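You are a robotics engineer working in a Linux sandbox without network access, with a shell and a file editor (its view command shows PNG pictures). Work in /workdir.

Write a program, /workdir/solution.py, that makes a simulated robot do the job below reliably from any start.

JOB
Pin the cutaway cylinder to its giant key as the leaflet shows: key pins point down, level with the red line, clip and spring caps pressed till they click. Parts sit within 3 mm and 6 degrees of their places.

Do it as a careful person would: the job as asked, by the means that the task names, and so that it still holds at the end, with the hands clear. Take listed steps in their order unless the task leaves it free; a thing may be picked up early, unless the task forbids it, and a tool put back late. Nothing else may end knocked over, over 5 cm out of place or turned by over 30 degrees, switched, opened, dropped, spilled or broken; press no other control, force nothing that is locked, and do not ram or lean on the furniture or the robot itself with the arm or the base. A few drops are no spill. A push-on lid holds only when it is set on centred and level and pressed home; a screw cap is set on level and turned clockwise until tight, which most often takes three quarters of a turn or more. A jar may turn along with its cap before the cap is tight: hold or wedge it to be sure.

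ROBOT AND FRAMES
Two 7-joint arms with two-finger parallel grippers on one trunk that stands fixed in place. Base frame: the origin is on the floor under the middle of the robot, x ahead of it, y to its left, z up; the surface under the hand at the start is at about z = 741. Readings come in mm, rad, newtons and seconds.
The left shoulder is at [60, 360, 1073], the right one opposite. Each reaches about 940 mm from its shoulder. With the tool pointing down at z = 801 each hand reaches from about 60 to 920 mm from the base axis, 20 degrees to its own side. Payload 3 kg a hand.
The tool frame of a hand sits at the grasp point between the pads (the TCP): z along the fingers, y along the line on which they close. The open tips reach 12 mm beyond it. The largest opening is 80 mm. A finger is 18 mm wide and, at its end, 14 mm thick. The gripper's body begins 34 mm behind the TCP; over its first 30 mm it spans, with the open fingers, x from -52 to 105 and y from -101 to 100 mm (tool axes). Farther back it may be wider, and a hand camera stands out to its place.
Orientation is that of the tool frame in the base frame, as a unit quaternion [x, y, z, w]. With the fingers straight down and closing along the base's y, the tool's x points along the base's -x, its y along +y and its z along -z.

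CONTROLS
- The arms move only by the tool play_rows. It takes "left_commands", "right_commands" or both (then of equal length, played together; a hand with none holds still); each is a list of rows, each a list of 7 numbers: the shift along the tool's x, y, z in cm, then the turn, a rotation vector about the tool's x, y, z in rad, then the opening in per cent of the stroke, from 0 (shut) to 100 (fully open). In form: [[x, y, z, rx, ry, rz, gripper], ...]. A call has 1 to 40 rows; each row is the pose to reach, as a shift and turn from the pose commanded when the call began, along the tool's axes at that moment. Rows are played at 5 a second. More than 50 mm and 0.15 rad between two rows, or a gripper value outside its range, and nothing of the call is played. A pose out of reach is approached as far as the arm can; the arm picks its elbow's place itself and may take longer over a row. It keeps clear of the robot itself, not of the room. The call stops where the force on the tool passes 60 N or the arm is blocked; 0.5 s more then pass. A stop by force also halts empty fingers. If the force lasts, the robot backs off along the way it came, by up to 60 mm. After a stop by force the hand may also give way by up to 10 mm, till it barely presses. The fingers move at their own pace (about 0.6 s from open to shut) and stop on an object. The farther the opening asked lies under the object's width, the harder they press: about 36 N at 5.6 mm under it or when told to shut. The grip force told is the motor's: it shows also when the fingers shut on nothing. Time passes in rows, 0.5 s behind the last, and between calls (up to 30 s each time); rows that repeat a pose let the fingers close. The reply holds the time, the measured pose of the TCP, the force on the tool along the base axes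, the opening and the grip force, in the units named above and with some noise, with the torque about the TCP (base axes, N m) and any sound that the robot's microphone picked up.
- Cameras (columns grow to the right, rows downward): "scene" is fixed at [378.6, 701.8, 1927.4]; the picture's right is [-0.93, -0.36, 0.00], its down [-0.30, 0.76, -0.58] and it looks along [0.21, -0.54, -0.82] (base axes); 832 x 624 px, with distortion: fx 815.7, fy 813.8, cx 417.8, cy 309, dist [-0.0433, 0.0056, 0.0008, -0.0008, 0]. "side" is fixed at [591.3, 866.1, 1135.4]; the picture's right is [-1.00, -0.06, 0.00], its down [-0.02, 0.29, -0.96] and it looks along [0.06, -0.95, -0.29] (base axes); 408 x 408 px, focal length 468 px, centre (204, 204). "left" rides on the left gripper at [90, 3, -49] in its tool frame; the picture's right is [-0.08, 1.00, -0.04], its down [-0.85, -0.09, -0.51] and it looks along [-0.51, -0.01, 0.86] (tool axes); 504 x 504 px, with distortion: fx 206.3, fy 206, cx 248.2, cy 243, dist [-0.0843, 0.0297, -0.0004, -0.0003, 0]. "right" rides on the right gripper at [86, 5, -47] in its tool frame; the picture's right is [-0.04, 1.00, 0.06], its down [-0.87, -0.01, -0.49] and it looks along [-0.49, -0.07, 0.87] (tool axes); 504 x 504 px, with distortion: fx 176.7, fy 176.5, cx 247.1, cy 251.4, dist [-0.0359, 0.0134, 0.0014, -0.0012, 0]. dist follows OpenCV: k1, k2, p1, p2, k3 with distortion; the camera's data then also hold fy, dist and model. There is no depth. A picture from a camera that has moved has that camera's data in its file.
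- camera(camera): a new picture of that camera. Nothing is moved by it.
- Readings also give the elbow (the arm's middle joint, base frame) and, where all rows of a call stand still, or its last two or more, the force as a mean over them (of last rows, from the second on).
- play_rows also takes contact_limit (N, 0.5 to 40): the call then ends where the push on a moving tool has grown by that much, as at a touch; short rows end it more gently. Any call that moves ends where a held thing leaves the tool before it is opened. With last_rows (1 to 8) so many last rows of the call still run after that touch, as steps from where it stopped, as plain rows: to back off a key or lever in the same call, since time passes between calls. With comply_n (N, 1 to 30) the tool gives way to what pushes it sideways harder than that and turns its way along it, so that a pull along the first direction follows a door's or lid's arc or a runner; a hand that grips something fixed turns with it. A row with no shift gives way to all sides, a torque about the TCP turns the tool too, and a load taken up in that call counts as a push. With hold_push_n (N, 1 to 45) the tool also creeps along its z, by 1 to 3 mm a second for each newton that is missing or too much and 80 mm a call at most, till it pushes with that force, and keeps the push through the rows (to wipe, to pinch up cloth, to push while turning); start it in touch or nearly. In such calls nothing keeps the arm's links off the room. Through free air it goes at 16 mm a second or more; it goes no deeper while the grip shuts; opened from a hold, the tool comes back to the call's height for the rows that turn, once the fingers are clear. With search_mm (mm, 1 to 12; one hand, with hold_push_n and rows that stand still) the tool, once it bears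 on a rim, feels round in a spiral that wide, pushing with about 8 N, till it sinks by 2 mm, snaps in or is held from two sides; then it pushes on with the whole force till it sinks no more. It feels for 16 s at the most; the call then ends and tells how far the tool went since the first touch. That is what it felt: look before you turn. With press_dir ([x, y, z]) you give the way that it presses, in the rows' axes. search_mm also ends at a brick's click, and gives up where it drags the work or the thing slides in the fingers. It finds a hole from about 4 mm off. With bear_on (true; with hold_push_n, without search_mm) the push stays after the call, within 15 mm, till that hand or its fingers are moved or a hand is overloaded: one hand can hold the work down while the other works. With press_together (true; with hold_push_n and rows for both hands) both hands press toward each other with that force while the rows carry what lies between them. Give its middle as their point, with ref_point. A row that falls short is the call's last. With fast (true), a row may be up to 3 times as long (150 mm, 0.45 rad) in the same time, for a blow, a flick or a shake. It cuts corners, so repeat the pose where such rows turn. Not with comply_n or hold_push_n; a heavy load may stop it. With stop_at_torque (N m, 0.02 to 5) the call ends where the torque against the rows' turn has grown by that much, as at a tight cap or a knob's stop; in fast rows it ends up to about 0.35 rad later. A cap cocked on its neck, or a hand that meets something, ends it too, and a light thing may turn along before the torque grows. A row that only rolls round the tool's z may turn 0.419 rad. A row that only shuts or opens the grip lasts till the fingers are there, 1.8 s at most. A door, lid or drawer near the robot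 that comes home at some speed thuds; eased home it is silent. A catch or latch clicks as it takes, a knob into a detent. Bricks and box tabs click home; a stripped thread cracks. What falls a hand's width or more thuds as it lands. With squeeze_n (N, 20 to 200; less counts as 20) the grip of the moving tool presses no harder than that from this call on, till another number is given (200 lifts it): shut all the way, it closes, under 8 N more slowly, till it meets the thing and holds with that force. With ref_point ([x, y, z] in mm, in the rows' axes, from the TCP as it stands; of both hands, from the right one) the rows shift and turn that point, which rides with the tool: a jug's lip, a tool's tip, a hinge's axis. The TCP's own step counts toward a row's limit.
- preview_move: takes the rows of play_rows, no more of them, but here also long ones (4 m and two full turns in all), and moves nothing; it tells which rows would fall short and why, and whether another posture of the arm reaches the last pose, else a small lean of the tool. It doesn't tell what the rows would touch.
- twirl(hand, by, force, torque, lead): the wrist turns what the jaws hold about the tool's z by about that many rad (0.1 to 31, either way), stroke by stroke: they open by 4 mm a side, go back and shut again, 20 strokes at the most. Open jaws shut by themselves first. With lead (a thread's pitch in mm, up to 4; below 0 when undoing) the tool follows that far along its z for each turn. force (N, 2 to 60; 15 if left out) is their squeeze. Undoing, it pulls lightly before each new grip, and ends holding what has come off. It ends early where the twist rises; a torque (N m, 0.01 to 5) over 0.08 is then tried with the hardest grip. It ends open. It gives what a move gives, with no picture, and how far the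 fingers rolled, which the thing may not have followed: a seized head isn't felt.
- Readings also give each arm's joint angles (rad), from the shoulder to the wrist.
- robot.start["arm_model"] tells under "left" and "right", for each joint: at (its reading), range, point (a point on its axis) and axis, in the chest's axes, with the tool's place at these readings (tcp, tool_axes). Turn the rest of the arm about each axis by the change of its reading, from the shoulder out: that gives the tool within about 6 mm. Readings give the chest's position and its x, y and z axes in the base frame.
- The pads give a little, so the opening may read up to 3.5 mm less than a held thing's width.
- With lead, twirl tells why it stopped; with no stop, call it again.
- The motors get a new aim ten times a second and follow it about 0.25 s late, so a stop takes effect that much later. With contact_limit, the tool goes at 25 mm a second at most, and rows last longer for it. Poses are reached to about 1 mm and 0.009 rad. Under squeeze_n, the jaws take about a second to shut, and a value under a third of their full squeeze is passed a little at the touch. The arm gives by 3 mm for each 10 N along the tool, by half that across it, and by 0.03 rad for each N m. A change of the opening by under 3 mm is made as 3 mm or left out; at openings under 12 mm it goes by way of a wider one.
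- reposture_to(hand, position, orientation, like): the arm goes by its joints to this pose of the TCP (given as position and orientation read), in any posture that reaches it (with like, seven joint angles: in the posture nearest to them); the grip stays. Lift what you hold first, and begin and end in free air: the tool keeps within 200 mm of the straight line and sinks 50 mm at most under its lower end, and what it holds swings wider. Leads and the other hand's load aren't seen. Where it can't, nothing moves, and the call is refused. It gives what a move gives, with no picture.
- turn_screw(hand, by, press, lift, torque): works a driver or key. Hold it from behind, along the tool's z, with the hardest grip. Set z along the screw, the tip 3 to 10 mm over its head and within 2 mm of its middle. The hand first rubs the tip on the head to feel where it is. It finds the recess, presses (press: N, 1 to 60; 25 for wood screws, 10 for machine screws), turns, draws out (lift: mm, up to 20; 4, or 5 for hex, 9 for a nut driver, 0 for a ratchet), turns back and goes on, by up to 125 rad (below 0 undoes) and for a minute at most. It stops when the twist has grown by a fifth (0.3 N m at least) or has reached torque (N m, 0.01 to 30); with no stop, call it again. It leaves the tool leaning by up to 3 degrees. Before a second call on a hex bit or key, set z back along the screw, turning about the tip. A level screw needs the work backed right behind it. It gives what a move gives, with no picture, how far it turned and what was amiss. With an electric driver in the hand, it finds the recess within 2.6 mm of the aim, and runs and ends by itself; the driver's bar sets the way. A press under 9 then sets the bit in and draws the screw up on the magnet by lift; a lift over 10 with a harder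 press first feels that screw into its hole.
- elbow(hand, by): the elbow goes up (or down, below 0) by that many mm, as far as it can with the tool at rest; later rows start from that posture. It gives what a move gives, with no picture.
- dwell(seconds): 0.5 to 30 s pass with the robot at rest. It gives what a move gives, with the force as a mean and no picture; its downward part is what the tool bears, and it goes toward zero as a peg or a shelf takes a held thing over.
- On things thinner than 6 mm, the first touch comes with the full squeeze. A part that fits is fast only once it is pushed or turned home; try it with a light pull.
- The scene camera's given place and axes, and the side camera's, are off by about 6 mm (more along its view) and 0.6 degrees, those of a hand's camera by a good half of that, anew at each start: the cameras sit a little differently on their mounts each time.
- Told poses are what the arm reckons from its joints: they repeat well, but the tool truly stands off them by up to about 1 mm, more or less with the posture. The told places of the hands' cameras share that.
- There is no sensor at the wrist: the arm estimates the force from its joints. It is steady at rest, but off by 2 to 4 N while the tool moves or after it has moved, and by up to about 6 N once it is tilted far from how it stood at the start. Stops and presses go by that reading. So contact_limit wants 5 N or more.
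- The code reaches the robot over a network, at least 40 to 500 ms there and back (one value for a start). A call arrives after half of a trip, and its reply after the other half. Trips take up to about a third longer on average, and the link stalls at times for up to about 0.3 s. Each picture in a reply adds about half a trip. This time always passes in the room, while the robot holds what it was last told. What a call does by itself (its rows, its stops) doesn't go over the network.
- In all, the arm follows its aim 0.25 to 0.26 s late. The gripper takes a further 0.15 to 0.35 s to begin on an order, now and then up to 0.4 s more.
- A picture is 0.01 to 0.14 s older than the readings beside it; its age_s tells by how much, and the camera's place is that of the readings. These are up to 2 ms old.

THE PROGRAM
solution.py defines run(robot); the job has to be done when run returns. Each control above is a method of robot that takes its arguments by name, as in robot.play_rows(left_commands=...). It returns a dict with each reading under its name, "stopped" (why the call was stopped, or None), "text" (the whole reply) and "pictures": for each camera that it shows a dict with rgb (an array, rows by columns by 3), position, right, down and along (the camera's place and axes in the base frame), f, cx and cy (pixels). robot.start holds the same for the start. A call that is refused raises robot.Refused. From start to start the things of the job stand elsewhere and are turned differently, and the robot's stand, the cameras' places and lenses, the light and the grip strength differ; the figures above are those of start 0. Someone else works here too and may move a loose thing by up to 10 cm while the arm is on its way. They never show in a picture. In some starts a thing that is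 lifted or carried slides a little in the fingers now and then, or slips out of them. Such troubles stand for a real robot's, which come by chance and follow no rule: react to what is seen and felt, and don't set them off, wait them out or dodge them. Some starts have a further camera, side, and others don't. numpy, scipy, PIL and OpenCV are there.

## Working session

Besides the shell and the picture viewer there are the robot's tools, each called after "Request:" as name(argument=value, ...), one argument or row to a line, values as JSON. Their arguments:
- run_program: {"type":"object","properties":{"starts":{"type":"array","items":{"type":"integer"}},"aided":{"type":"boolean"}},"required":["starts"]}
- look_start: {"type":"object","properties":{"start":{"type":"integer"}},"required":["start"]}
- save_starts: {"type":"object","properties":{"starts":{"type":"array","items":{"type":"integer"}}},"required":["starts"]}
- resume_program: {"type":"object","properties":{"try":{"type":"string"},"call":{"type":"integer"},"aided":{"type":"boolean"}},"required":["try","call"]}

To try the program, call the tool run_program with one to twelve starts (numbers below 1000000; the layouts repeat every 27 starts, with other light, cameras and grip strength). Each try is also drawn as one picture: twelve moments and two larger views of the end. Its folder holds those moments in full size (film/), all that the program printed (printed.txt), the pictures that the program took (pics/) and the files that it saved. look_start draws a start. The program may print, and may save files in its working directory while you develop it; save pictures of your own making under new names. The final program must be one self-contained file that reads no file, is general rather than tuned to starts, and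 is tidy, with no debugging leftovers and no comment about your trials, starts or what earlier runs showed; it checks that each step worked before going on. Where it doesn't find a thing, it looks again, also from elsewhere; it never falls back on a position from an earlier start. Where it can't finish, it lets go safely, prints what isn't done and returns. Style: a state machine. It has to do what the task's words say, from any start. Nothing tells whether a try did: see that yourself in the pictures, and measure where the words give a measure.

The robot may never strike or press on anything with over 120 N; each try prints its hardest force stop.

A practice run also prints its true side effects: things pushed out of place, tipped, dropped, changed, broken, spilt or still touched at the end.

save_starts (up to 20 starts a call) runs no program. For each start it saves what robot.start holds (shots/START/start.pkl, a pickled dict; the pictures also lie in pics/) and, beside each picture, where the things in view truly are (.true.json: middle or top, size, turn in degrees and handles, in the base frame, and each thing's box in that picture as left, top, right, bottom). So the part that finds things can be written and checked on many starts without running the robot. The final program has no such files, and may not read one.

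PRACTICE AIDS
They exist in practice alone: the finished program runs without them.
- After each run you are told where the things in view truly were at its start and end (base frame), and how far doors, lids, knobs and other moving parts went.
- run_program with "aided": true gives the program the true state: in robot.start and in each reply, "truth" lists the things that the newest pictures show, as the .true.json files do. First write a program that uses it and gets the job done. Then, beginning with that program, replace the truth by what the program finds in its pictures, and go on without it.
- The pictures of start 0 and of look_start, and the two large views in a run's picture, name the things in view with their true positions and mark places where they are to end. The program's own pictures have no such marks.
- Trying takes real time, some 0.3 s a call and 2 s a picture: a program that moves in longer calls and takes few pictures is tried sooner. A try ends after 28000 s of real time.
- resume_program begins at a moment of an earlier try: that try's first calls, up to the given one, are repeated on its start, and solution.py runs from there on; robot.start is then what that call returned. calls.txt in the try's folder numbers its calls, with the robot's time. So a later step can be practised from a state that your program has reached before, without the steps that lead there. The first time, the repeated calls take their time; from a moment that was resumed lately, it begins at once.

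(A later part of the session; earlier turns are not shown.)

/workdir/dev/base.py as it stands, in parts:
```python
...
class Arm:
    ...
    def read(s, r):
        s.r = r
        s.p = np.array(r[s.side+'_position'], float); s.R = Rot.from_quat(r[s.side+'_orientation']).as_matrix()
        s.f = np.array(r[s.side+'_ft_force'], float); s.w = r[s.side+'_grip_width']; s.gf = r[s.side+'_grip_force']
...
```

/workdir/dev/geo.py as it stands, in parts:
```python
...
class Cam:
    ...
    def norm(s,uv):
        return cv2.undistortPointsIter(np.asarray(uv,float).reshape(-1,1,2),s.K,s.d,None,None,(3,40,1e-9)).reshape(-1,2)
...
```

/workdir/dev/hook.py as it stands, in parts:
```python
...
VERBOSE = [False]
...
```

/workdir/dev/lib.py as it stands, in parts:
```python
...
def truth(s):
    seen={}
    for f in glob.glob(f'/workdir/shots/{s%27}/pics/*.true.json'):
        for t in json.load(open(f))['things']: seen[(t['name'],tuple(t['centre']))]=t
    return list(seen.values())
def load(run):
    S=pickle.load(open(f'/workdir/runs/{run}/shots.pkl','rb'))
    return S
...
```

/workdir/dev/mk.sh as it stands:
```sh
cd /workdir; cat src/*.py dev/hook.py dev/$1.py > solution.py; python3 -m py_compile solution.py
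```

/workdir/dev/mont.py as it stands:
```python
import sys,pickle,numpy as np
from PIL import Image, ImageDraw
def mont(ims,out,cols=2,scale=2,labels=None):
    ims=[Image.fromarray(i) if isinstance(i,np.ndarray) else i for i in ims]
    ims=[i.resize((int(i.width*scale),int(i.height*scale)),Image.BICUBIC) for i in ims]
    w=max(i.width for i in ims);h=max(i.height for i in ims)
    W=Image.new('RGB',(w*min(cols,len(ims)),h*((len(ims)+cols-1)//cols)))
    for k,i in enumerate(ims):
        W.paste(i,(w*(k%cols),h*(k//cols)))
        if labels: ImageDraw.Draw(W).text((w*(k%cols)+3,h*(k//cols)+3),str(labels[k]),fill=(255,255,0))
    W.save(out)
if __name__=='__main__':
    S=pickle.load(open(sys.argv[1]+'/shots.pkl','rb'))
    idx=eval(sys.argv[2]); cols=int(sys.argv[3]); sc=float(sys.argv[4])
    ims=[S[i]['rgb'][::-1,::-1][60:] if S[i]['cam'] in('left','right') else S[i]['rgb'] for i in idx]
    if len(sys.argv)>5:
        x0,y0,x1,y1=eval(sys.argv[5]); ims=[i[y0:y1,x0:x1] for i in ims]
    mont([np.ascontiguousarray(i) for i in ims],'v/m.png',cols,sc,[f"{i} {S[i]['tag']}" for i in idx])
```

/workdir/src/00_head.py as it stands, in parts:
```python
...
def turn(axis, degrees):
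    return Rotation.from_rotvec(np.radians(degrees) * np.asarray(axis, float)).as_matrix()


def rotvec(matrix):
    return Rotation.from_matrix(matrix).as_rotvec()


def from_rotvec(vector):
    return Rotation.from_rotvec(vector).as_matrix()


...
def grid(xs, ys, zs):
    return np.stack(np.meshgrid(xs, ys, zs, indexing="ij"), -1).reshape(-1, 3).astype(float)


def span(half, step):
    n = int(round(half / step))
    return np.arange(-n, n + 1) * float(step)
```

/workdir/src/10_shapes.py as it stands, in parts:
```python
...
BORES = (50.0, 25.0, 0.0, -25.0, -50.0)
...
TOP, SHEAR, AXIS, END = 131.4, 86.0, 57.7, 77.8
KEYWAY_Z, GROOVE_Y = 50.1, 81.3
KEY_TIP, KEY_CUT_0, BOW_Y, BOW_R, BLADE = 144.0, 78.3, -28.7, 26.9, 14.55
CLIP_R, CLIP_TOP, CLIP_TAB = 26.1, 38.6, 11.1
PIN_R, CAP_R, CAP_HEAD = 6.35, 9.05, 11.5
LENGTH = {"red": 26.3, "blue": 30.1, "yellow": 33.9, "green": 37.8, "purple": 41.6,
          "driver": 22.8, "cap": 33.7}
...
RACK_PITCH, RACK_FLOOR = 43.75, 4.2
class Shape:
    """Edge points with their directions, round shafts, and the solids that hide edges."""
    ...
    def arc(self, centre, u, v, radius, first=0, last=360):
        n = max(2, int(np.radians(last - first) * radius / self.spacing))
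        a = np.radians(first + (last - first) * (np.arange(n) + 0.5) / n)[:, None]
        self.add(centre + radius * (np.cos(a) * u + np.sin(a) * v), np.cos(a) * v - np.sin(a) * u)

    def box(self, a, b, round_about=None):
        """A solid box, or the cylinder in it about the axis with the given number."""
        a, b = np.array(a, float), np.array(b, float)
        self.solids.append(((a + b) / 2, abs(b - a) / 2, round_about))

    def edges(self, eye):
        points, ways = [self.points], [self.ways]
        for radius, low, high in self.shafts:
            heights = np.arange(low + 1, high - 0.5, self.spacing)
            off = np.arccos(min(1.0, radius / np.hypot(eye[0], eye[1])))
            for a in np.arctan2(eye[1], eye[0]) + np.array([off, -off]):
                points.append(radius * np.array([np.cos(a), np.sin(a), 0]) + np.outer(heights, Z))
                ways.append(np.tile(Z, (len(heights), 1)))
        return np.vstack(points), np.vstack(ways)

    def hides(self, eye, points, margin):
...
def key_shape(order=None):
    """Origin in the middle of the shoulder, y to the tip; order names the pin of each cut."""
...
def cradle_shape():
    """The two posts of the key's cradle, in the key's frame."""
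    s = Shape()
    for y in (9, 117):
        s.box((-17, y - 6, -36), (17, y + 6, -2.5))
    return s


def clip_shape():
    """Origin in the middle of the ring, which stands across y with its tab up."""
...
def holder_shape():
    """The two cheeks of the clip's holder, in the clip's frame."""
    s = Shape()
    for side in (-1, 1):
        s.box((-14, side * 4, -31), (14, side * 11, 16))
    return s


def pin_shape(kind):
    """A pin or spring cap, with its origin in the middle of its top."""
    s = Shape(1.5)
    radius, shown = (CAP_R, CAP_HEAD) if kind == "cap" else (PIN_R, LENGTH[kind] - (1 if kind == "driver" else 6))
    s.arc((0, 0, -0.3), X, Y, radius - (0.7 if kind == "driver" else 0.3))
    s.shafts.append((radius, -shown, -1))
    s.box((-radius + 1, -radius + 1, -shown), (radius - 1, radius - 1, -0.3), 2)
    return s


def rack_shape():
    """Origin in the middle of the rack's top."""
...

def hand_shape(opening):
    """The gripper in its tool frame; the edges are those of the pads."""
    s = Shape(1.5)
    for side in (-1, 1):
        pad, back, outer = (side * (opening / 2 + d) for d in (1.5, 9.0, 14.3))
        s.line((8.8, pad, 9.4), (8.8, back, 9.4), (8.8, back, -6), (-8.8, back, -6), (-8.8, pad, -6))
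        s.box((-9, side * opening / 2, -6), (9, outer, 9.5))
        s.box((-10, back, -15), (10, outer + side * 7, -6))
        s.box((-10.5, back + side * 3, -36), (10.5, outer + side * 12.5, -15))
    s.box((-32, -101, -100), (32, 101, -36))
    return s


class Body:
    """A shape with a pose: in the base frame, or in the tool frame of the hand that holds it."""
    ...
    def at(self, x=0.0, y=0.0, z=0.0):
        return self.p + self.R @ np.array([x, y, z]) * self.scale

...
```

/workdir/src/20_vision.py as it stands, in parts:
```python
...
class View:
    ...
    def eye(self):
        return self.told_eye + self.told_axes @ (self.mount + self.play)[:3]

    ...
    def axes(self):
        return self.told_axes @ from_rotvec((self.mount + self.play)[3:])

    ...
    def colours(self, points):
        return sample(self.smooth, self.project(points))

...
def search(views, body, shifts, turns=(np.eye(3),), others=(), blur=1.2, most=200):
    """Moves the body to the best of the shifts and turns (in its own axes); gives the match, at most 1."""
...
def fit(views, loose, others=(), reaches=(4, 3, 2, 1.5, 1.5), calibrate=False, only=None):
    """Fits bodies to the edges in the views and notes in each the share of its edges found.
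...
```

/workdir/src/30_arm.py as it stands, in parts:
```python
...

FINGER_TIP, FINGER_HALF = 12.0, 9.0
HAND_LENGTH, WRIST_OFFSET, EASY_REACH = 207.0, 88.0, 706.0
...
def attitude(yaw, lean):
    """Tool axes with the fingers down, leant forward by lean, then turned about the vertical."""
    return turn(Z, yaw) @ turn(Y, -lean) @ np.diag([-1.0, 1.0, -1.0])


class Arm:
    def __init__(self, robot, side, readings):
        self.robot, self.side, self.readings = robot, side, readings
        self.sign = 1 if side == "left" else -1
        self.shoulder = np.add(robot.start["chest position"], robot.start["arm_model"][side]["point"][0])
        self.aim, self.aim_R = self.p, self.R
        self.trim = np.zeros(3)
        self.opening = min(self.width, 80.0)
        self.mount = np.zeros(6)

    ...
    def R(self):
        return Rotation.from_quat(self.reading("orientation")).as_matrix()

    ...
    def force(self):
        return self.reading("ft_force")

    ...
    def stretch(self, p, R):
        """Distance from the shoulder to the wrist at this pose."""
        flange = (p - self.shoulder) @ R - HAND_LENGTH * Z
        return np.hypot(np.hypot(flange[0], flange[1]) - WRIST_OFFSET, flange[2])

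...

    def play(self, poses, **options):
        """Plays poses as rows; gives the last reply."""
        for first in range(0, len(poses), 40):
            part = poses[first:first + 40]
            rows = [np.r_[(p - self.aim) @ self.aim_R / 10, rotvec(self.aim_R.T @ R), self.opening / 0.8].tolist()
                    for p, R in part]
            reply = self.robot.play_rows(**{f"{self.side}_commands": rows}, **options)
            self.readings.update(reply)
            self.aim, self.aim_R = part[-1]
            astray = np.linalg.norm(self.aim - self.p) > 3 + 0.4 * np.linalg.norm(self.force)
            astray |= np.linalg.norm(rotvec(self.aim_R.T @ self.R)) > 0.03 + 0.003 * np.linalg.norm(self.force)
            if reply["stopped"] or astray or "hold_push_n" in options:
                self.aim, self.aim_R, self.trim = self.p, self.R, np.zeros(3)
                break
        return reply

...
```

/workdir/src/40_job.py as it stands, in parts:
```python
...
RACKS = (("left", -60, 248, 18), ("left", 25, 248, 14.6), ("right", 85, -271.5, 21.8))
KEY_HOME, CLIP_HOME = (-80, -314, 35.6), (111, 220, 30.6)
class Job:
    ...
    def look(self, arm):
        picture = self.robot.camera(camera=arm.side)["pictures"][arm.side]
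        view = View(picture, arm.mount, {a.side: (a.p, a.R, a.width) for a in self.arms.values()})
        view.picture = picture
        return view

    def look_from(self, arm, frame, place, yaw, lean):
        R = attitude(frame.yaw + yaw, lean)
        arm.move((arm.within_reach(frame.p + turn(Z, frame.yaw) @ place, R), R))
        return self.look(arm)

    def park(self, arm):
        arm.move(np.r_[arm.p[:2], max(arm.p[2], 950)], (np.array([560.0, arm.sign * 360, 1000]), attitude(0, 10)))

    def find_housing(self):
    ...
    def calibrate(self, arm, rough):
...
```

```bash
cd /workdir && cat > /tmp/t2.py <<'EOF'
exec(open('dev/lib.py').read())
st=pickle.load(open('shots/0/start.pkl','rb'))
class Rb: start=st
A={s:Arm(Rb,s,dict(st)) for s in('left','right')}
def need(arm,p,yaw):
    return next((l for l in range(0,60) if arm.stretch(p,attitude(yaw,l))<EASY_REACH),99)
print({t['name'] for s in range(27) for t in truth(s)})
for x in (735,755,775):
  for y,yaw in ((-70,-6),(0,0),(65,6),(-70,6),(65,-6)):
    p=np.r_[x,y,735];R=turn(Z,yaw)
    out=[[need(A[side],p+R@[x_,y_+j*43.75,33],yaw) for j in(-2,2)] for side,x_,y_,top in RACKS]
    b=[[need(A[side],p+R@[0,-k*50,145],yaw-k*a) for a in(0,25,60)] for side,k in(('left',1),('right',-1))]
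    print(p[:2],round(yaw,1),out,b)
EOF
python3 /tmp/t2.py
```

```text
{'giant key', 'spring cap', 'red key pin', 'yellow key pin', 'blue key pin', 'purple key pin', 'driver pin', 'green key pin'}
[735 -70] -6 [[0, 0], [0, 0], [0, 0]] [[10, 9, 11], [0, 0, 0]]
[735   0] 0 [[0, 0], [0, 0], [0, 0]] [[0, 0, 0], [0, 0, 0]]
[735  65] 6 [[0, 0], [0, 0], [5, 11]] [[0, 0, 0], [9, 8, 10]]
[735 -70] 6 [[0, 0], [0, 0], [4, 1]] [[16, 12, 12], [0, 0, 0]]
[735  65] -6 [[0, 0], [0, 0], [0, 0]] [[0, 0, 0], [14, 11, 11]]
[755 -70] -6 [[0, 0], [0, 0], [0, 0]] [[16, 14, 17], [0, 0, 0]]
[755   0] 0 [[0, 0], [0, 0], [0, 4]] [[5, 4, 5], [5, 4, 5]]
[755  65] 6 [[0, 0], [0, 0], [11, 18]] [[0, 0, 0], [15, 13, 16]]
[755 -70] 6 [[0, 0], [0, 0], [11, 7]] [[23, 18, 18], [0, 0, 0]]
[755  65] -6 [[0, 0], [0, 0], [0, 3]] [[0, 0, 0], [22, 17, 17]]
[775 -70] -6 [[0, 0], [6, 0], [0, 0]] [[23, 20, 24], [1, 1, 1]]
[775   0] 0 [[0, 0], [0, 0], [4, 11]] [[11, 9, 11], [11, 9, 11]]
[775  65] 6 [[0, 0], [0, 0], [19, 26]] [[2, 2, 2], [21, 19, 23]]
[775 -70] 6 [[0, 0], [0, 0], [18, 13]] [[31, 24, 25], [0, 0, 0]]
[775  65] -6 [[0, 0], [0, 0], [0, 10]] [[0, 0, 0], [30, 23, 24]]
```

```bash
cd /workdir && python3 - <<'EOF'
import re
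p='src/10_shapes.py'; s=open(p).read()
s=s.replace('''        for radius, low, high in self.shafts:
            heights = np.arange(low + 1, high - 0.5, self.spacing)
            off = np.arccos(min(1.0, radius / np.hypot(eye[0], eye[1])))
            for a in np.arctan2(eye[1], eye[0]) + np.array([off, -off]):
                points.append(radius * np.array([np.cos(a), np.sin(a), 0]) + np.outer(heights, Z))
                ways.append(np.tile(Z, (len(heights), 1)))
        return np.vstack(points), np.vstack(ways)
''','''        for top, radius, length in self.shafts:
            depths, (x, y, _) = np.arange(1.5, length - 0.9, self.spacing), eye - top
            off = np.arccos(min(1.0, radius / np.hypot(x, y)))
            for a in np.arctan2(y, x) + np.array([off, -off]):
                points.append(top + radius * np.array([np.cos(a), np.sin(a), 0]) - np.outer(depths, Z))
                ways.append(np.tile(Z, (len(depths), 1)))
        return np.vstack(points), np.vstack(ways)

    def distance(self, points):
        """How near the points come to the boxes round the solids."""
        return min((abs(points - centre) - half).max(1).min() for centre, half, _ in self.solids)
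''')
s=s.replace('''    def edges(self, eye):''','''    def pin(self, kind, top):
        radius = CAP_R if kind == "cap" else PIN_R
        length = {"cap": CAP_HEAD, "driver": LENGTH[kind] - 1}.get(kind, LENGTH[kind] - PIN_POINT)
        self.arc(top - 0.3 * Z, X, Y, radius - (0.7 if kind == "driver" else 0.3))
        self.shafts.append((top, radius, length))
        self.box(top + (1 - radius, 1 - radius, -length), top + (radius - 1, radius - 1, -0.3), 2)

    def edges(self, eye):''')
s=re.sub(r'    s = Shape\(1\.5\)\n    radius, shown.*?    return s\n','    s = Shape(1.5)\n    s.pin(kind, np.zeros(3))\n    return s\n',s,count=1,flags=re.S)
s=s.replace("PIN_R, CAP_R, CAP_HEAD = 6.35, 9.05, 11.5","PIN_R, PIN_POINT, CAP_R, CAP_HEAD = 6.35, 6.0, 9.05, 11.5")
s=s.replace("    s.box((-32, -101, -100), (32, 101, -36))\n","    s.box((-20, -101, -60), (20, 101, -36))\n    s.box((-32, -101, -110), (32, 101, -60))\n    if camera:\n        s.box((78, -13, -70), (104, 19, -43))\n").replace("def hand_shape(opening):","def hand_shape(opening, camera=False):")
open(p,'w').write(s)

p='src/30_arm.py'; s=open(p).read()
i=s.index('    def play(self')
s=s[:i]+'''    def play(self, poses, touching=False, **options):
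        """Plays poses as rows and keeps track of the commanded pose; gives the last reply."""
        for first in range(0, len(poses), 40):
            part = poses[first:first + 40]
            rows = [np.r_[(p - self.aim) @ self.aim_R / 10, rotvec(self.aim_R.T @ R), self.opening / 0.8].tolist()
                    for p, R in part]
            reply = self.robot.play_rows(**{f"{self.side}_commands": rows}, **options)
            self.readings.update(reply)
            if reply["stopped"]:
                passed = [(a + (b - a) * t, R) for (a, _), (b, R) in itertools.pairwise([(self.aim, None), *part])
                          for t in np.linspace(0, 1, 40)]
                self.aim, self.aim_R = min(passed, key=lambda pose: np.linalg.norm(pose[0] - self.p))
                break
            self.aim, self.aim_R = part[-1]
        if not touching and "contact_limit" not in options:
            lag, twist = self.p - self.aim, rotvec(self.aim_R.T @ self.R)
            trust = 1.0 if np.linalg.norm(lag) > 3 or np.linalg.norm(twist) > 0.03 else 0.4
            self.aim, self.aim_R = self.aim + trust * lag, self.aim_R @ from_rotvec(trust * twist)
        return reply

    def move(self, *way, step=35.0, rest=1, **options):
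        """Moves through places or (place, axes) pairs, by at most step mm a row."""
        poses, p0, R0 = [], self.aim, self.aim_R
        for goal in way:
            p, R = goal if isinstance(goal, tuple) else (goal, self.attitude)
            swing = rotvec(R0.T @ R)
            n = int(max(np.linalg.norm(p - p0) / step, np.linalg.norm(swing) / 0.12)) + 1
            poses += [(p0 + (p - p0) * i / n, R0 @ from_rotvec(swing * i / n)) for i in range(1, n + 1)]
            p0, R0, self.attitude = p, R, R
        return self.play(poses + poses[-1:] * rest, **options)

    def settle(self, p, tolerance=0.35, axes=(X, Y)):
        """Aims anew until the measured place is the wanted one along the axes."""
        for _ in range(4):
            if abs(np.array(axes) @ (p - self.p)).max() < tolerance:
                break
            self.move(p)

    def set_opening(self, opening, **options):
        self.opening = opening
        return self.play([(self.aim, self.aim_R)] * 4, touching=True, **options)
'''
s=s.replace("        self.trim = np.zeros(3)\n","        self.attitude = self.R\n").replace("FINGER_TIP, FINGER_HALF = 12.0, 9.0","FINGER_TIP, FINGER_HALF = 11.5, 9.0")
open(p,'w').write(s)
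EOF
cat > dev/e5.py <<'EOF'
TINT = {"red": (0.56, 0.23, 0.21), "blue": (0.25, 0.30, 0.45), "yellow": (0.49, 0.39, 0.12), "green": (0.27, 0.45, 0.28),
        "purple": (0.35, 0.255, 0.395), "driver": (0.455, 0.37, 0.175), "cap": (0.35, 0.335, 0.315)}
def survey(J,arm,x,y,top):
    H=J.housing[arm]
    V=[J.look_from(arm,H,(x+18,y+k*35,100),-k*12,12 if x<50 else 18) for k in(-1,1)]
    r=Body(rack_shape(),H.p+H.R@[x,y,top*H.scale],H.R,H.scale)
    sc=search(V,r,grid(span(8,1),span(8,1),[0]))
    sh=Shape(1.5);out=[]
    for j in range(5):
        s={}
        for k in LENGTH:
            b=Body(pin_shape(k),r.at(0,(j-2)*RACK_PITCH,RACK_FLOOR-top+LENGTH[k]),H.R,H.scale)
            s[k]=search(V,b,grid(span(2,.5),span(1.5,.5),[0]),others=[r])
            c=np.median(np.vstack([v.colours(b.p+grid(span(3,1.5),span(3,1.5),[0,-2])) for v in V]),0)
            s[k]-=2*np.linalg.norm(c/c.sum()-TINT[k])
        k=max(s,key=s.get);t=np.array([0,(j-2)*RACK_PITCH,RACK_FLOOR-top+LENGTH[k]]);sh.pin(k,t);out.append((k,t))
    all_=Body(sh,r.p,r.R,r.scale)
    fit(V,{all_:(2,2,.5,0,0,.3)},[r]);print('rack',sc,(r.p-H.p)@H.R,(all_.p-H.p)@H.R,all_.yaw-H.yaw,all_.support,[k for k,t in out])
    r.p=all_.p
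    return [dict(kind=k,body=Body(pin_shape(k),all_.at(*t),H.R,H.scale),arm=arm,rack=r) for k,t in out]
def press(arm,P,most=50):
    arm.move(P-Z*8,step=3,contact_limit=6); z0=arm.p.copy()
    for i in range(10):
        r=arm.move(arm.aim-Z*4+arm.force*[.12,.12,0],step=2,touching=True)
        if 'snap' in r['text'] or 'click' in r['text'] or arm.force[2]>most: break
    print('pressed',z0-P,arm.p-P,arm.force)
    arm.move(P+Z*12,step=8)
def main(robot):
    J=Job(robot);L,R=J.left,J.right
    H=J.find_housing()
    J.park(L);J.calibrate(R,H);parts=survey(J,R,*RACKS[2][1:]);J.park(R)
    J.calibrate(L,J.housing[R]); H=J.housing[L]
    parts+=survey(J,L,*RACKS[0][1:])+survey(J,L,*RACKS[1][1:])
    VERBOSE[0]=True
    V=[J.look_from(L,H,pl,yaw,lean) for pl,yaw,lean in(((80,190,125),10,20),((80,255,115),-50,30))]
    c=Body(clip_shape(),H.p+H.R@CLIP_HOME,H.R,H.scale); cr=Body(holder_shape(),c.p,H.R,H.scale)
    sc=search(V,c,grid(span(8,1),span(8,1),span(4,1)),others=[cr]);cr.p=c.p
    fit(V,{c:(3,3,3,1,2,1)},[cr]);print('clip',(c.p-H.p)@H.R,c.support)
    holder=c.p+grid([-14,14],[-11,11],[16])
    A=attitude(H.yaw,30)
    g=c.at(-6.5,0,23.3)-A@[-9,0,11.5]
    L.opening=24;L.move((g-A@Z*25,A));L.move(g,step=6);L.settle(g)
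    L.set_opening(0)
    held=Body(c.shape,(c.p-L.p)@L.R,A.T@H.R,c.scale,'left');held.p[1]=0
    L.move(g+Z*10,step=3,rest=0);L.move(g+Z*60,step=15)
    T=lambda y,h:H.at(0,y,AXIS+h)-A@held.p
    L.move(T(110,60),T(GROOVE_Y,48),step=20);L.settle(T(GROOVE_Y,48))
    L.move(T(GROOVE_Y,22),step=3,contact_limit=6)
    L.set_opening(16)
    L.move(L.p-A@Z*40)
    B=attitude(H.yaw-90,15)
    P=lambda z:H.at(0,END+1.2,AXIS+CLIP_TOP+z)-B@[-9,0,11.5]
    L.opening=0;L.move((P(40)+H.R@Y*15,B),P(32));L.settle(P(32))
    press(L,P(0))
    L.move(P(20)+H.R@Y*10);L.opening=80
    J.park(L)
    HL=H;H=J.housing[R]
    V=[J.look_from(R,H,pl,yaw,lean) for pl,yaw,lean in(((-75,-250,130),0,8),((-130,-250,80),0,38),((-90,-320,110),15,15))]
    order=('red','green','blue','purple','yellow')
    key=Body(key_shape(order),H.p+H.R@KEY_HOME,H.R,H.scale); cr=Body(cradle_shape(),key.p,H.R,H.scale)
    sc=search(V,key,grid(span(8,1),span(8,1),span(4,1)),others=[cr]);cr.p=key.p
    fit(V,{key:(3,3,3,1,1,1)},[cr]);print('key',(key.p-H.p)@H.R,key.support)
    A=attitude(key.yaw+90,30);g=key.at(0,-35,4)
    R.opening=30;R.move((g+Z*60,A));R.move(g,step=12);R.settle(g)
    R.set_opening(0)
    held=Body(key.shape,(key.p-R.p)@R.R,attitude(90,30).T,key.scale,'right');held.p[1]=0
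    R.move(g+Z*35,step=7)
    def pose(y,dx=0):
        A=H.R@held.R.T
        return H.at(dx,-END-KEY_TIP+y,KEYWAY_Z)-A@held.p,A
    p,A=pose(-12);R.move((p+Z*22,A),p,step=20)
    v1=J.look(R);v2=J.look_from(L,HL,(-105,-70,115),-22,32);v2.slack=1.5
    p0,R0=held.p.copy(),held.R.copy();h0=H.p.copy()
    fit([v1,v2],{H:(0,)*6,held:(.1,3,3,3,.05,.05)})
    print('held',held.support,H.support,(H.p-h0)@H.R,(held.p-p0)@R0,np.degrees(rotvec(R0.T@held.R)))
    J.park(L)
    tip=lambda:(R.p+R.R@held.at(0,KEY_TIP,0)-H.at(0,-END,KEYWAY_Z))@H.R
    for dx in (0,.7,-.7,1.4,-1.4,2.1,-2.1):
        R.move(pose(-3,dx),step=4);R.settle(pose(-3,dx)[0],axes=[X]);print('tip',tip())
        R.move(pose(8,dx),step=1.5,contact_limit=6);print('TIP',tip())
        if tip()[1]>4:break
    else: return
    for y in (60,150):
        R.move(pose(y,dx),step=5,contact_limit=12);print('TIP',tip())
    R.set_opening(24);R.move(R.p-A@Z*50);R.opening=80
    J.park(R)
    plan=[(k,i) for i,k in enumerate(order)]+[(k,i) for k in('driver','cap') for i in range(5)]
    for kind,i in plan:
        part=min((q for q in parts if q['kind']==kind),key=lambda q:(q['arm'] is R,q['body'].p[0]));parts=[q for q in parts if q is not part]
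        arm,b,rack=part['arm'],part['body'],part['rack'];H=J.housing[arm];other=L if arm is R else R;k=arm.sign
        print('=====',kind,i,arm.side)
        yaw=H.yaw-k*(60 if kind=='cap' else 15)
        mouth=H.at(0,BORES[i],TOP)
        lean=next(l for l in range(0,40) if max(arm.stretch(mouth+Z*12,attitude(yaw,l)),arm.stretch(b.p,attitude(H.yaw,l)))<EASY_REACH)
        depth=min(9,b.p[2]-rack.p[2]-.3);opening=30 if kind=='cap' else 24
        g=b.p-Z*(depth+(attitude(0,lean)@[9,0,11.5])[2])
        obst=np.vstack([holder,H.p+H.shape.points@H.R.T]+[q['body'].p+q['body'].shape.points for q in parts])
        cl={a:hand_shape(opening,True).distance((obst-g)@attitude(H.yaw-k*a,lean)) for a in(0,13,-13,35,60,70)}
        a=max(cl,key=lambda a:min(cl[a],4));A=attitude(H.yaw-k*a,lean);print('lean',lean,'depth',depth,a,cl)
        arm.opening=50;arm.move((np.r_[g[:2],H.p[2]+190],A),g+Z*45);v=J.look(arm)
        p0=b.p.copy();fit([v],{b:(.4,.4,0,0,0,0)},[rack]);print('relook',(b.p-p0)@H.R,b.support);g=g+b.p-p0
        arm.opening=opening;arm.move(g+Z*20,step=7,rest=2);arm.move(g,step=5);arm.settle(g,.4,(X,Y,Z));arm.set_opening(0)
        held=Body(b.shape,(b.p-arm.p)@arm.R,attitude(0,lean).T,b.scale,arm.side);held.p[1]=0
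        arm.move(g+Z*28,step=6)
        A=attitude(yaw,lean)
        T=lambda h,d=(0,0):mouth+Z*h-A@held.at(0,0,-LENGTH[kind])+turn(Z,yaw)@[*d,0]
        arm.move(np.r_[g[:2],T(30)[2]],(T(30),A));arm.move(T(5),step=8);v1=J.look(arm)
        v2=J.look_from(other,J.housing[other],(-45,BORES[i]-k*185,165),k*(45 if kind=='cap' else 75),35);v2.slack=1.5
        p0,R0=held.p.copy(),held.R.copy();h=Body(H.shape,H.p,H.R,H.scale);t0=T(0)
        fit([v1,v2],{h:(.5,.5,.5,0,0,.1),held:(1,.1,1,.05,2,0)})
        print('held',held.support,h.support,'H',(h.p-H.p)@turn(Z,yaw),'pin',(held.p-p0)@R0,np.degrees(rotvec(R0.T@held.R)))
        mouth=h.at(0,BORES[i],TOP);print('corr',(T(0)-t0)@turn(Z,yaw))
        J.park(other)
        low=mouth[2]+1-(A@[9,0,11.5])[2]-T(0)[2]
        for d in ((0,0),(1,0),(-1,0),(0,1),(0,-1),(2,0),(-2,0),(1,1),(-1,1),(1,-1),(-1,-1)):
            arm.move(T(2,d),step=3);arm.settle(T(2,d))
            print('at',(arm.p-T(0))@turn(Z,yaw))
            arm.move(T(low,d),step=2.5,contact_limit=6)
            print('IN',d,(arm.p-T(0))@turn(Z,yaw),low)
            if arm.p[2]-T(0)[2]<low+3:break
        else: J.look(arm);return
        arm.set_opening(arm.width+7);arm.move(arm.p+Z*22,step=10)
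        if kind=='cap':
            A=attitude(H.yaw,lean+5)
            P=H.at(0,BORES[i],TOP+CAP_HEAD)-A@[9,0,11.5]
            arm.opening=0;arm.move((P+Z*15,A));press(arm,P)
        arm.opening=80
        J.look_from(arm,H,(-45,BORES[i],165),0,15)
        J.park(arm)
    J.look_from(L,J.housing[L],(-65,0,135),0,35);J.park(L)
EOF
sh dev/mk.sh e5
```

```text
(no output)
```

Request:
run_program(
  starts=[0],
)

```text
start 0: the program ran to its end; ended at 780 s after 463 calls; force stops 0; side effects: none; picture: runs/009_start0/film.png
truly, at the start (base frame, mm): giant key middle [660.0, -253.0, 776.0], turned -91.0 degrees; red key pin middle [693.0, 307.0, 758.0], turned -91.0 degrees; driver pin middle [826.0, -216.0, 756.0], turned -91.0 degrees; green key pin middle [694.0, 351.0, 763.0], turned -91.0 degrees; driver pin middle [775.0, 175.0, 756.0], turned -91.0 degrees; blue key pin middle [777.0, 262.0, 760.0], turned -91.0 degrees; driver pin middle [827.0, -173.0, 756.0], turned -91.0 degrees; purple key pin middle [692.0, 264.0, 765.0], turned -91.0 degrees; driver pin middle [776.0, 218.0, 756.0], turned -91.0 degrees; yellow key pin middle [824.0, -303.0, 762.0], turned -91.0 degrees; driver pin middle [825.0, -260.0, 756.0], turned -91.0 degrees; spring cap middle [690.0, 177.0, 761.0], turned -91.0 degrees; spring cap middle [779.0, 349.0, 761.0], turned -91.0 degrees; spring cap middle [778.0, 305.0, 761.0], turned -91.0 degrees; spring cap middle [691.0, 220.0, 761.0], turned -91.0 degrees; spring cap middle [823.0, -347.0, 761.0], turned -91.0 degrees
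truly, at the end (base frame, mm): giant key middle [746.0, -19.0, 789.0], turned -91.0 degrees; red key pin middle [747.0, 64.0, 813.0], turned -72.0 degrees; driver pin middle [746.0, -10.0, 837.0], turned -81.0 degrees; green key pin middle [747.0, 38.0, 807.0], turned -106.0 degrees; driver pin middle [748.0, 63.0, 837.0], turned -47.0 degrees; blue key pin middle [747.0, 15.0, 811.0], turned -106.0 degrees; driver pin middle [745.0, -35.0, 837.0], turned -111.0 degrees; purple key pin middle [746.0, -10.0, 805.0], turned -103.0 degrees; driver pin middle [747.0, 39.0, 837.0], turned -103.0 degrees; yellow key pin middle [745.0, -35.0, 809.0], turned -85.0 degrees; driver pin middle [747.0, 14.0, 837.0], turned -78.0 degrees; spring cap middle [748.0, 63.0, 868.0], turned -152.0 degrees; spring cap middle [746.0, -10.0, 866.0], turned -151.0 degrees; spring cap middle [747.0, 14.0, 866.0], turned -151.0 degrees; spring cap middle [747.0, 39.0, 866.0], turned -144.0 degrees; spring cap middle [746.0, -35.0, 868.0], turned -30.0 degrees
```

```bash
cd /workdir && grep -v '^  \[' runs/009_start0/log.txt | grep -v shot | sed 's/np.float64//g' | cut -c1-130 | awk '{printf "%s%s", ($1=="====="?"\n":" | "), ($1=="lean"?$1" "$2" "substr($4,1,4)" "$5:$0)}' | sed -E 's/([0-9]\.[0-9]{2})[0-9]+/\1/g'; echo; grep heard runs/009_start0/log.txt | cut -c1-200
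```

```text
 | coarse 0.70 [747.  15. 741.] -0.0 | calib right 0.95 0.64 [746.74  13.78 741.02] -1.55 0.99 0.84 1 | rack 0.59 [  84.   -271.5    21.69] [  85.37 -271.76   21.31] 0.08 0.77 ['cap', 'yellow | calib left 0.92 0.66 [746.91  14.71 740.7 ] -1.06 0.99 0.79 1 | rack 0.37 [-60.   245.    17.98] [-59.98 248.48  18.06] -0.38 0.63 ['cap', 'cap', 'purpl | rack 0.49 [ 24.   247.    14.59] [ 25.04 247.56  14.53] 0.16 0.75 ['driver', 'driver', | clip [111.02 220.12  30.59] 0.65 | pressed [0.1  0.01 2.12] [0.2  0.41 0.72] [-4.6  2.2 19.8] | key [ -79.3  -313.32   35.52] 0.82 | held 0.69 0.90 [0. 0. 0.] [-0.1  -1.42 -0.37] [-0.29 -0.   -0.02] | tip [-0.88 -2.93  0.18] | TIP [-0.58  7.89  0.58] | TIP [-0.99 59.89  0.48] | TIP [  0.42 142.55  -0.81]
===== red 0 left | lean 0 9 35 | relook [ 0.4  -0.22  0.  ] 0.53 | held 0.7 0.82 H [ 0.08 -0.49  0.02] pin [-0.41  0.01  1.11] [0.   1.74 0.  ] | corr [ 1.27 -0.5  -1.1 ] | at [0.06 0.03 1.81] | IN (0, 0) [ -0.93  -0.15 -15.69] -15.30
===== green 1 left | lean 0 9 0 | relook [ 0.38 -0.33  0.  ] 0.65 | held 0.48 0.78 H [-0.01 -0.23  0.02] pin [ 1.57  0.01 -0.73] [ 0.    0.46 -0.  ] | corr [-1.27 -0.23  0.75] | at [ 0.3  -0.03  1.85] | IN (0, 0) [  0.83  -0.09 -28.15] -28.25
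===== blue 2 left | lean 0 9 0 | relook [0.32 0.13 0.  ] 0.73 | held 0.69 0.77 H [-0.12  0.08 -0.03] pin [-1.26  0.02  0.71] [ 0.  -1.2  0. ] | corr [ 0.51  0.06 -0.75] | at [-0.11  0.22  2.12] | IN (0, 0) [ -0.18   0.1  -19.58] -19.13
===== purple 3 left | lean 0 9 0 | relook [-0.04  0.06  0.  ] 0.71 | held 0.73 0.73 H [-0.    0.15 -0.14] pin [ 1.47  0.05 -0.29] [ 0.01 -1.7  -0.  ] | corr [-2.73  0.09  0.14] | at [-0.25  0.04  1.67] | IN (0, 0) [  0.56  -0.25 -31.73] -31.89
===== yellow 4 right | lean 0 9 0 | relook [0.5  0.35 0.  ] 0.95 | held 0.75 0.84 H [0.19 0.57 0.01] pin [0.65 0.01 0.12] [ 0.   -1.71  0.  ] | corr [-1.39  0.53 -0.12] | at [-0.06 -0.14  1.68] | IN (0, 0) [  0.34   0.27 -21.32] -23.33
===== driver 0 left | lean 0 9 60 | relook [0.15 0.03 0.  ] 0.64 | held 0.78 0.80 H [-0.01 -0.4  -0.16] pin [-0.15  0.    0.76] [-0.    1.53  0.  ] | corr [ 0.77 -0.39 -0.93] | at [0.04 0.22 2.2 ] | IN (0, 0) [  0.06  -0.19 -12.4 ] -11.88
===== driver 1 left | lean 0 9 0 | relook [0.12 0.19 0.  ] 0.67 | held 0.67 0.77 H [ 0.05 -0.14  0.07] pin [0.41 0.01 0.65] [-0.    0.93  0.  ] | corr [ 0.01 -0.14 -0.58] | at [ 0.12 -0.19  1.75] | IN (0, 0) [  0.49  -0.4  -12.25] -12.30
===== driver 2 right | lean 0 4.87 0 | relook [0.48 0.16 0.  ] 0.85 | held 0.53 0.80 H [0.18 0.37 0.22] pin [ 0.72 -0.01 -0.03] [-0.   -1.39 -0.  ] | corr [-1.09  0.38  0.24] | at [0.23 0.19 1.92] | IN (0, 0) [ -0.03   0.36 -16.68] -16.99
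===== driver 3 right | lean 0 4.87 0 | relook [ 0.33 -0.02  0.  ] 0.88 | held 0.63 0.81 H [0.21 0.37 0.27] pin [0.6  0.01 0.19] [ 0.   -0.27 -0.  ] | corr [-0.46  0.35  0.08] | at [-0.2   0.85  1.98] | IN (0, 0) [  0.54  -0.35 -16.42] -16.58
===== driver 4 right | lean 1 4.87 0 | relook [0.27 0.18 0.  ] 0.70 | held 0.70 0.81 H [ 0.15  0.45 -0.01] pin [-0.15 -0.01 -0.02] [-0.   -0.23 -0.  ] | corr [0.32 0.43 0.01] | at [ 0.14 -0.26  1.94] | IN (0, 0) [ -0.18  -0.29 -17.56] -17.14
===== cap 0 left | lean 0 9 0 | relook [ 0.06 -0.02  0.  ] 0.7 | held 0.95 0.78 H [-0.47 -0.1   0.14] pin [0.7  0.   0.68] [0.   3.48 0.  ] | corr [ 0.87 -0.09 -0.61] | at [-0.62 -0.03  1.71] | IN (0, 0) [ -0.84  -0.02 -19.99] -22.68 | pressed [-0.   -0.31  1.8 ] [ 0.7  -0.81  1.3 ] [-7.   3.1 54.7]
===== cap 1 left | lean 0 9 0 | relook [ 0.15 -0.13  0.  ] 0.8 | held 0.8 0.77 H [-0.42 -0.13  0.11] pin [0.79 0.01 0.83] [-0.    3.51  0.  ] | corr [ 0.85 -0.13 -0.79] | at [-0.05 -0.23  2.09] | IN (0, 0) [ -0.54  -0.3  -18.71] -22.52 | at [1.26 0.08 1.99] | IN (1, 0) [ -0.41  -0.26 -19.11] -22.52 | at [-0.65  0.34  2.59] | IN (-1, 0) [ -0.93   0.03 -20.31] -22.52 | pressed [ 0.16 -0.14  1.7 ] [ 0.66 -0.14  0.3 ] [-4.1  2.5 18.9]
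===== cap 2 left | lean 0 9 0 | relook [0.13 0.23 0.  ] 0.8 | held 0.8 0.73 H [-0.67 -0.1   0.29] pin [ 0.85 -0.    1.04] [0.   3.12 0.  ] | corr [ 0.32 -0.09 -0.81] | at [0.08 0.19 2.38] | IN (0, 0) [ -0.96  -0.03 -20.12] -22.66 | pressed [1.03 0.63 1.6 ] [0.03 0.53 0.4 ] [-1.3  0.7 10.6]
===== cap 3 left | lean 0 9 0 | relook [0.48 0.02 0.  ] 0.74 | held 1.0 0.70 H [-0.17 -0.12  0.21] pin [1.2  0.   0.44] [0.   2.97 0.  ] | corr [ 0.37 -0.12 -0.28] | at [ 0.06 -0.21  1.65] | IN (0, 0) [ 0.25  0.14 -0.25] -22.96 | at [1.55 0.22 2.15] | IN (1, 0) [ 1.7   0.48 -0.05] -22.96 | at [-0.94 -0.35  1.55] | IN (-1, 0) [ -1.11  -0.25 -20.85] -22.96 | pressed [ 0.19 -0.09  1.4 ] [ 0.79 -0.29  0.3 ] [-1.3  1.8 13.7]
===== cap 4 right | lean 0 9 0 | relook [0.17 0.22 0.  ] 0.86 | held 0.83 0.72 H [0.02 0.13 0.56] pin [0.57 0.   1.07] [0.   3.87 0.  ] | corr [ 1.73  0.09 -0.58] | at [0.07 0.09 1.84] | IN (0, 0) [ -0.91  -0.04 -18.86] -22.33 | at [ 1.14 -0.89  1.54] | IN (1, 0) [  0.09  -0.13 -16.36] -22.33 | at [-0.63 -0.1   2.44] | IN (-1, 0) [ -1.15   0.17 -20.46] -22.33 | pressed [ 0.25 -0.94  2.35] [0.35 0.06 1.95] [-5.5 -3.  51.6]
  [90.5] l at [  0.19  91.01 105.7 ] err [ 1.14 -0.03 10.61] [-0.61 -0.31 -0.12] f [-4.6  2.2 19.8] w 0.0 28.0 {'touching': True} heard: snap
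  [534.2] l at [  7.96  49.64 156.8 ] err [-0.   -0.31  9.8 ] [-0.18  0.19 -0.09] f [ 0.6 -1.3  0.9] w 0.0 28.0 {'contact_limit': 6} heard: snap stopped in row 7 (left hand): TOUCH
  [604.4] l at [  8.63  24.85 155.3 ] err [ 0.79 -0.25 10.63] [ 0.04 -0.04  0.04] f [-4.1  2.5 18.9] w 0.0 27.6 {'touching': True} heard: snap
  [645.5] l at [  7.98   0.53 155.4 ] err [0.44 0.47 6.83] [ 0.05  0.07 -0.08] f [-1.3  0.7 10.6] w 0.0 28.2 {'touching': True} heard: snap
  [700.1] l at [  8.76 -25.26 155.3 ] err [ 0.38 -0.37  6.88] [-0.05 -0.04 -0.31] f [-1.3  1.8 13.7] w 0.0 28.2 {'touching': True} heard: snap
  [754.6] r at [  8.24 -50.68 156.78] err [ 0.25 -0.94 10.35] [-0.16 -0.04 -0.05] f [1.2 0.2 2.3] w 0.0 27.8 {'contact_limit': 6} heard: snap stopped in row 7 (right hand): TOUCH
```

View /workdir/runs/009_start0/film.png

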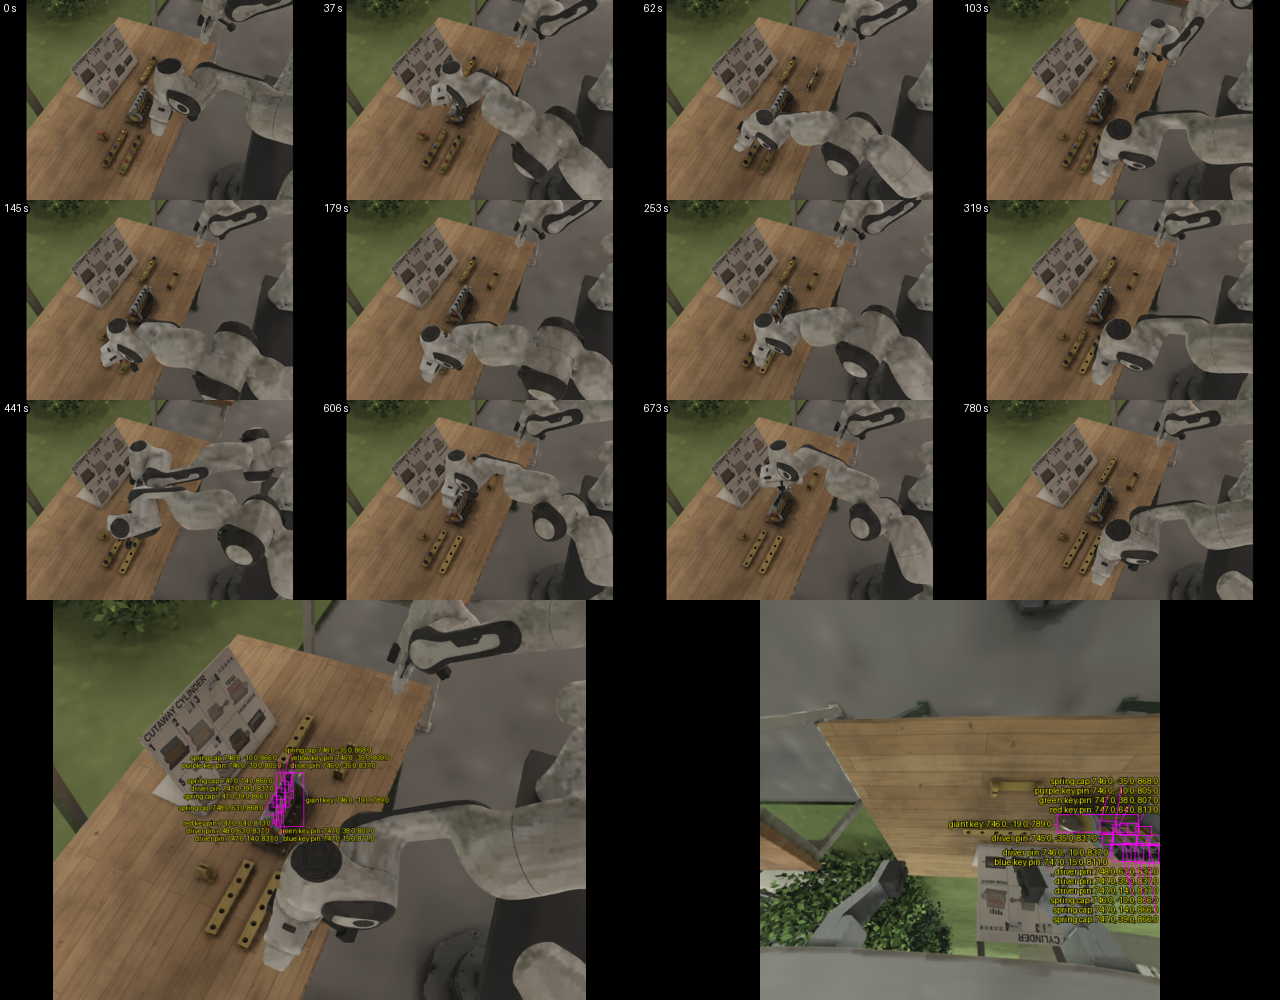

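```bash
cd /workdir && awk '/===== cap 4/,0' runs/009_start0/log.txt | sed 's/np.float64//g' | cut -c1-190 | tail -42; python3 - <<'EOF'
import pickle
S=pickle.load(open('/workdir/runs/009_start0/shots.pkl','rb'));print(len(S))
EOF
python3 dev/mont.py runs/009_start0 "[len(S)-1,len(S)-2,len(S)-4,len(S)-3]" 2 2.6 "110,20,400,240"
```

```text
  [725.0] l at [-44.93 134.57 164.6 ] err [ 0.07 -0.43 -0.4 ] [ 0.1  -0.1  -0.19] f [0.5 1.3 0.7] w 79.7 0.1 
  shot 82 left
held 0.8333333333333334 0.7283842794759825 H [0.02 0.13 0.56] pin [0.57 0.   1.07] [0.   3.87 0.  ]
corr [ 1.73  0.09 -0.58]
  [728.2] l at [-193.22  342.35  259.9 ] err [0.1 0.6 0.6] [-0.13 -0.1   0.22] f [ 1.  -1.4  0.7] w 79.7 0.1 
  [729.4] r at [  0.58 -48.39 167.98] err [-0.04  0.11 -0.16] [ 0.    0.   -0.13] f [-0.4 -0.4  0.8] w 16.6 36.2 
at [0.07 0.09 1.84]
  [732.0] r at [  0.2  -49.3  147.28] err [-0.44 -0.79  3.47] [-0.17  0.3  -0.13] f [-3.7 -0.7  0.2] w 16.6 36.0 {'contact_limit': 6} stopped in row 10 (right hand): TOUCH
IN (0, 0) [ -0.91  -0.04 -18.86] -22.333261425432056
  [734.2] r at [  1.07 -48.07 168.58] err [-0.07 -0.44  0.44] [ 0.06 -0.1   0.38] f [ 0.2 -0.3 -2. ] w 16.6 36.2 
  [735.2] r at [  1.07 -48.07 168.48] err [-0.07 -0.44  0.34] [ 0.06 -0.1   0.22] f [ 0.3 -0.3 -1.9] w 16.6 36.4 
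  [736.1] r at [  0.94 -47.07 168.48] err [-0.17  0.56  0.34] [ 0.06 -0.1  -0.13] f [ 0.4 -0.4  0.2] w 16.6 35.9 
  [737.1] r at [  0.94 -47.07 168.48] err [-0.17  0.56  0.34] [ 0.06 -0.1  -0.13] f [ 0.3 -0.4  0.1] w 16.6 35.8 
  [738.1] r at [  1.97 -47.95 167.68] err [ 0.83 -0.34 -0.46] [-0.07  0.36 -0.13] f [ 0.5 -0.2  0. ] w 16.6 36.3 
at [ 1.14 -0.89  1.54]
  [740.5] r at [  0.78 -48.48 149.78] err [-0.37 -0.84  5.97] [-0.22  0.4   0.12] f [-2.  -1.5 -0.4] w 16.6 36.4 {'contact_limit': 6} stopped in row 9 (right hand): TOUCH
IN (1, 0) [  0.09  -0.13 -16.36] -22.333261425432056
  [742.7] r at [  0.5  -49.19 168.48] err [0.38 0.16 0.34] [-0.1  -0.06  0.12] f [0.7 2.  0. ] w 16.6 36.3 
  [743.7] r at [  0.4  -49.09 168.58] err [0.28 0.26 0.44] [-0.1  -0.06  0.12] f [0.6 2.  0. ] w 16.6 35.8 
at [-0.63 -0.1   2.44]
  [746.5] r at [ -0.1  -49.4  145.68] err [-0.22 -0.04  1.87] [ 0.06 -0.1   0.12] f [-1.1  0.5  3.6] w 16.6 35.9 {'contact_limit': 6}
IN (-1, 0) [ -1.15   0.17 -20.46] -22.333261425432056
  [748.7] r at [ -0.1  -49.4  145.98] err [-0.22 -0.04  2.17] [ 0.06 -0.1   0.12] f [ 0.1  1.1 -0.5] w 23.7 0.0 {'touching': True}
  [750.1] r at [ -0.29 -49.51 168.38] err [-0.2 -0.1  0.4] [ 0.06 -0.1   0.12] f [ 1.3  0.5 -1.5] w 23.7 0.1 
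  [752.7] r at [  7.53 -50.2  169.48] err [-0.45 -0.44  0.05] [-0.15 -0.04 -0.17] f [1.1 0.3 0. ] w 0.0 28.0 
  [754.6] r at [  8.24 -50.68 156.78] err [ 0.25 -0.94 10.35] [-0.16 -0.04 -0.05] f [1.2 0.2 2.3] w 0.0 27.8 {'contact_limit': 6} heard: snap stopped in row 7 (right hand): TOUCH
  [756.0] r at [  7.92 -49.79 156.58] err [-0.11  0.02  3.82] [-0.16 -0.04 -0.05] f [ 0.3 -0.8  7.4] w 0.0 28.0 {'touching': True}
  [757.4] r at [  8.02 -49.78 156.58] err [-0.05  0.11  7.82] [-0.05 -0.16 -0.05] f [-1.8 -1.7 14.1] w 0.0 27.8 {'touching': True}
  [758.7] r at [  8.21 -49.68 156.48] err [ 0.37  0.42 11.72] [ 0.07 -0.16 -0.04] f [-3.6 -2.6 20.5] w 0.0 27.8 {'touching': True}
  [760.1] r at [  8.31 -49.68 156.48] err [ 0.9   0.73 15.72] [ 0.18 -0.05  0.08] f [-2.7 -1.8 26.3] w 0.0 28.6 {'touching': True}
  [761.5] r at [  8.41 -49.57 156.38] err [ 1.33  1.05 19.62] [ 0.18 -0.05  0.08] f [-4.7 -2.8 32.9] w 0.0 28.0 {'touching': True}
  [762.9] r at [  8.41 -49.67 156.38] err [ 1.89  1.28 23.62] [ 0.29 -0.28  0.08] f [-3.9 -2.5 38.9] w 0.0 27.8 {'touching': True}
  [764.3] r at [  8.31 -49.68 156.38] err [ 2.26  1.58 27.62] [ 0.41 -0.51 -0.03] f [-3.3 -2.1 45. ] w 0.0 28.0 {'touching': True}
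  [765.7] r at [  8.31 -49.68 156.38] err [ 2.65  1.83 31.62] [ 0.52 -0.51 -0.02] f [-5.5 -3.  51.6] w 0.0 28.0 {'touching': True}
pressed [ 0.25 -0.94  2.35] [0.35 0.06 1.95] [-5.5 -3.  51.6]
  [767.7] r at [  8.32 -49.78 165.68] err [ 0.35 -0.04 -0.75] [-0.04  0.07 -0.05] f [ 0.7 -0.1 -0.2] w 0.0 27.6 
  [768.9] r at [-45.91 -49.45 164.78] err [-0.9   0.57 -0.22] [0.08 0.18 0.07] f [-0.9  0.4 -0.5] w 80.0 0.1 
  shot 83 right
  [772.4] r at [-177.19 -379.04  258.88] err [-0.7 -0.3 -0.1] [ 0.34 -0.21  0.03] f [2.  1.3 0.6] w 80.0 0.1 
  [775.6] l at [-64.63   0.48 136.  ] err [0.38 0.48 1.  ] [ 0.13 -0.02  0.27] f [0.7 1.1 1.1] w 79.7 0.1 
  shot 84 left
  [779.6] l at [-193.32  342.25  259.  ] err [ 0.   0.5 -0.3] [-0.23  0.13 -0.02] f [-0.6 -1.3  1.5] w 79.7 0.1 
85
```

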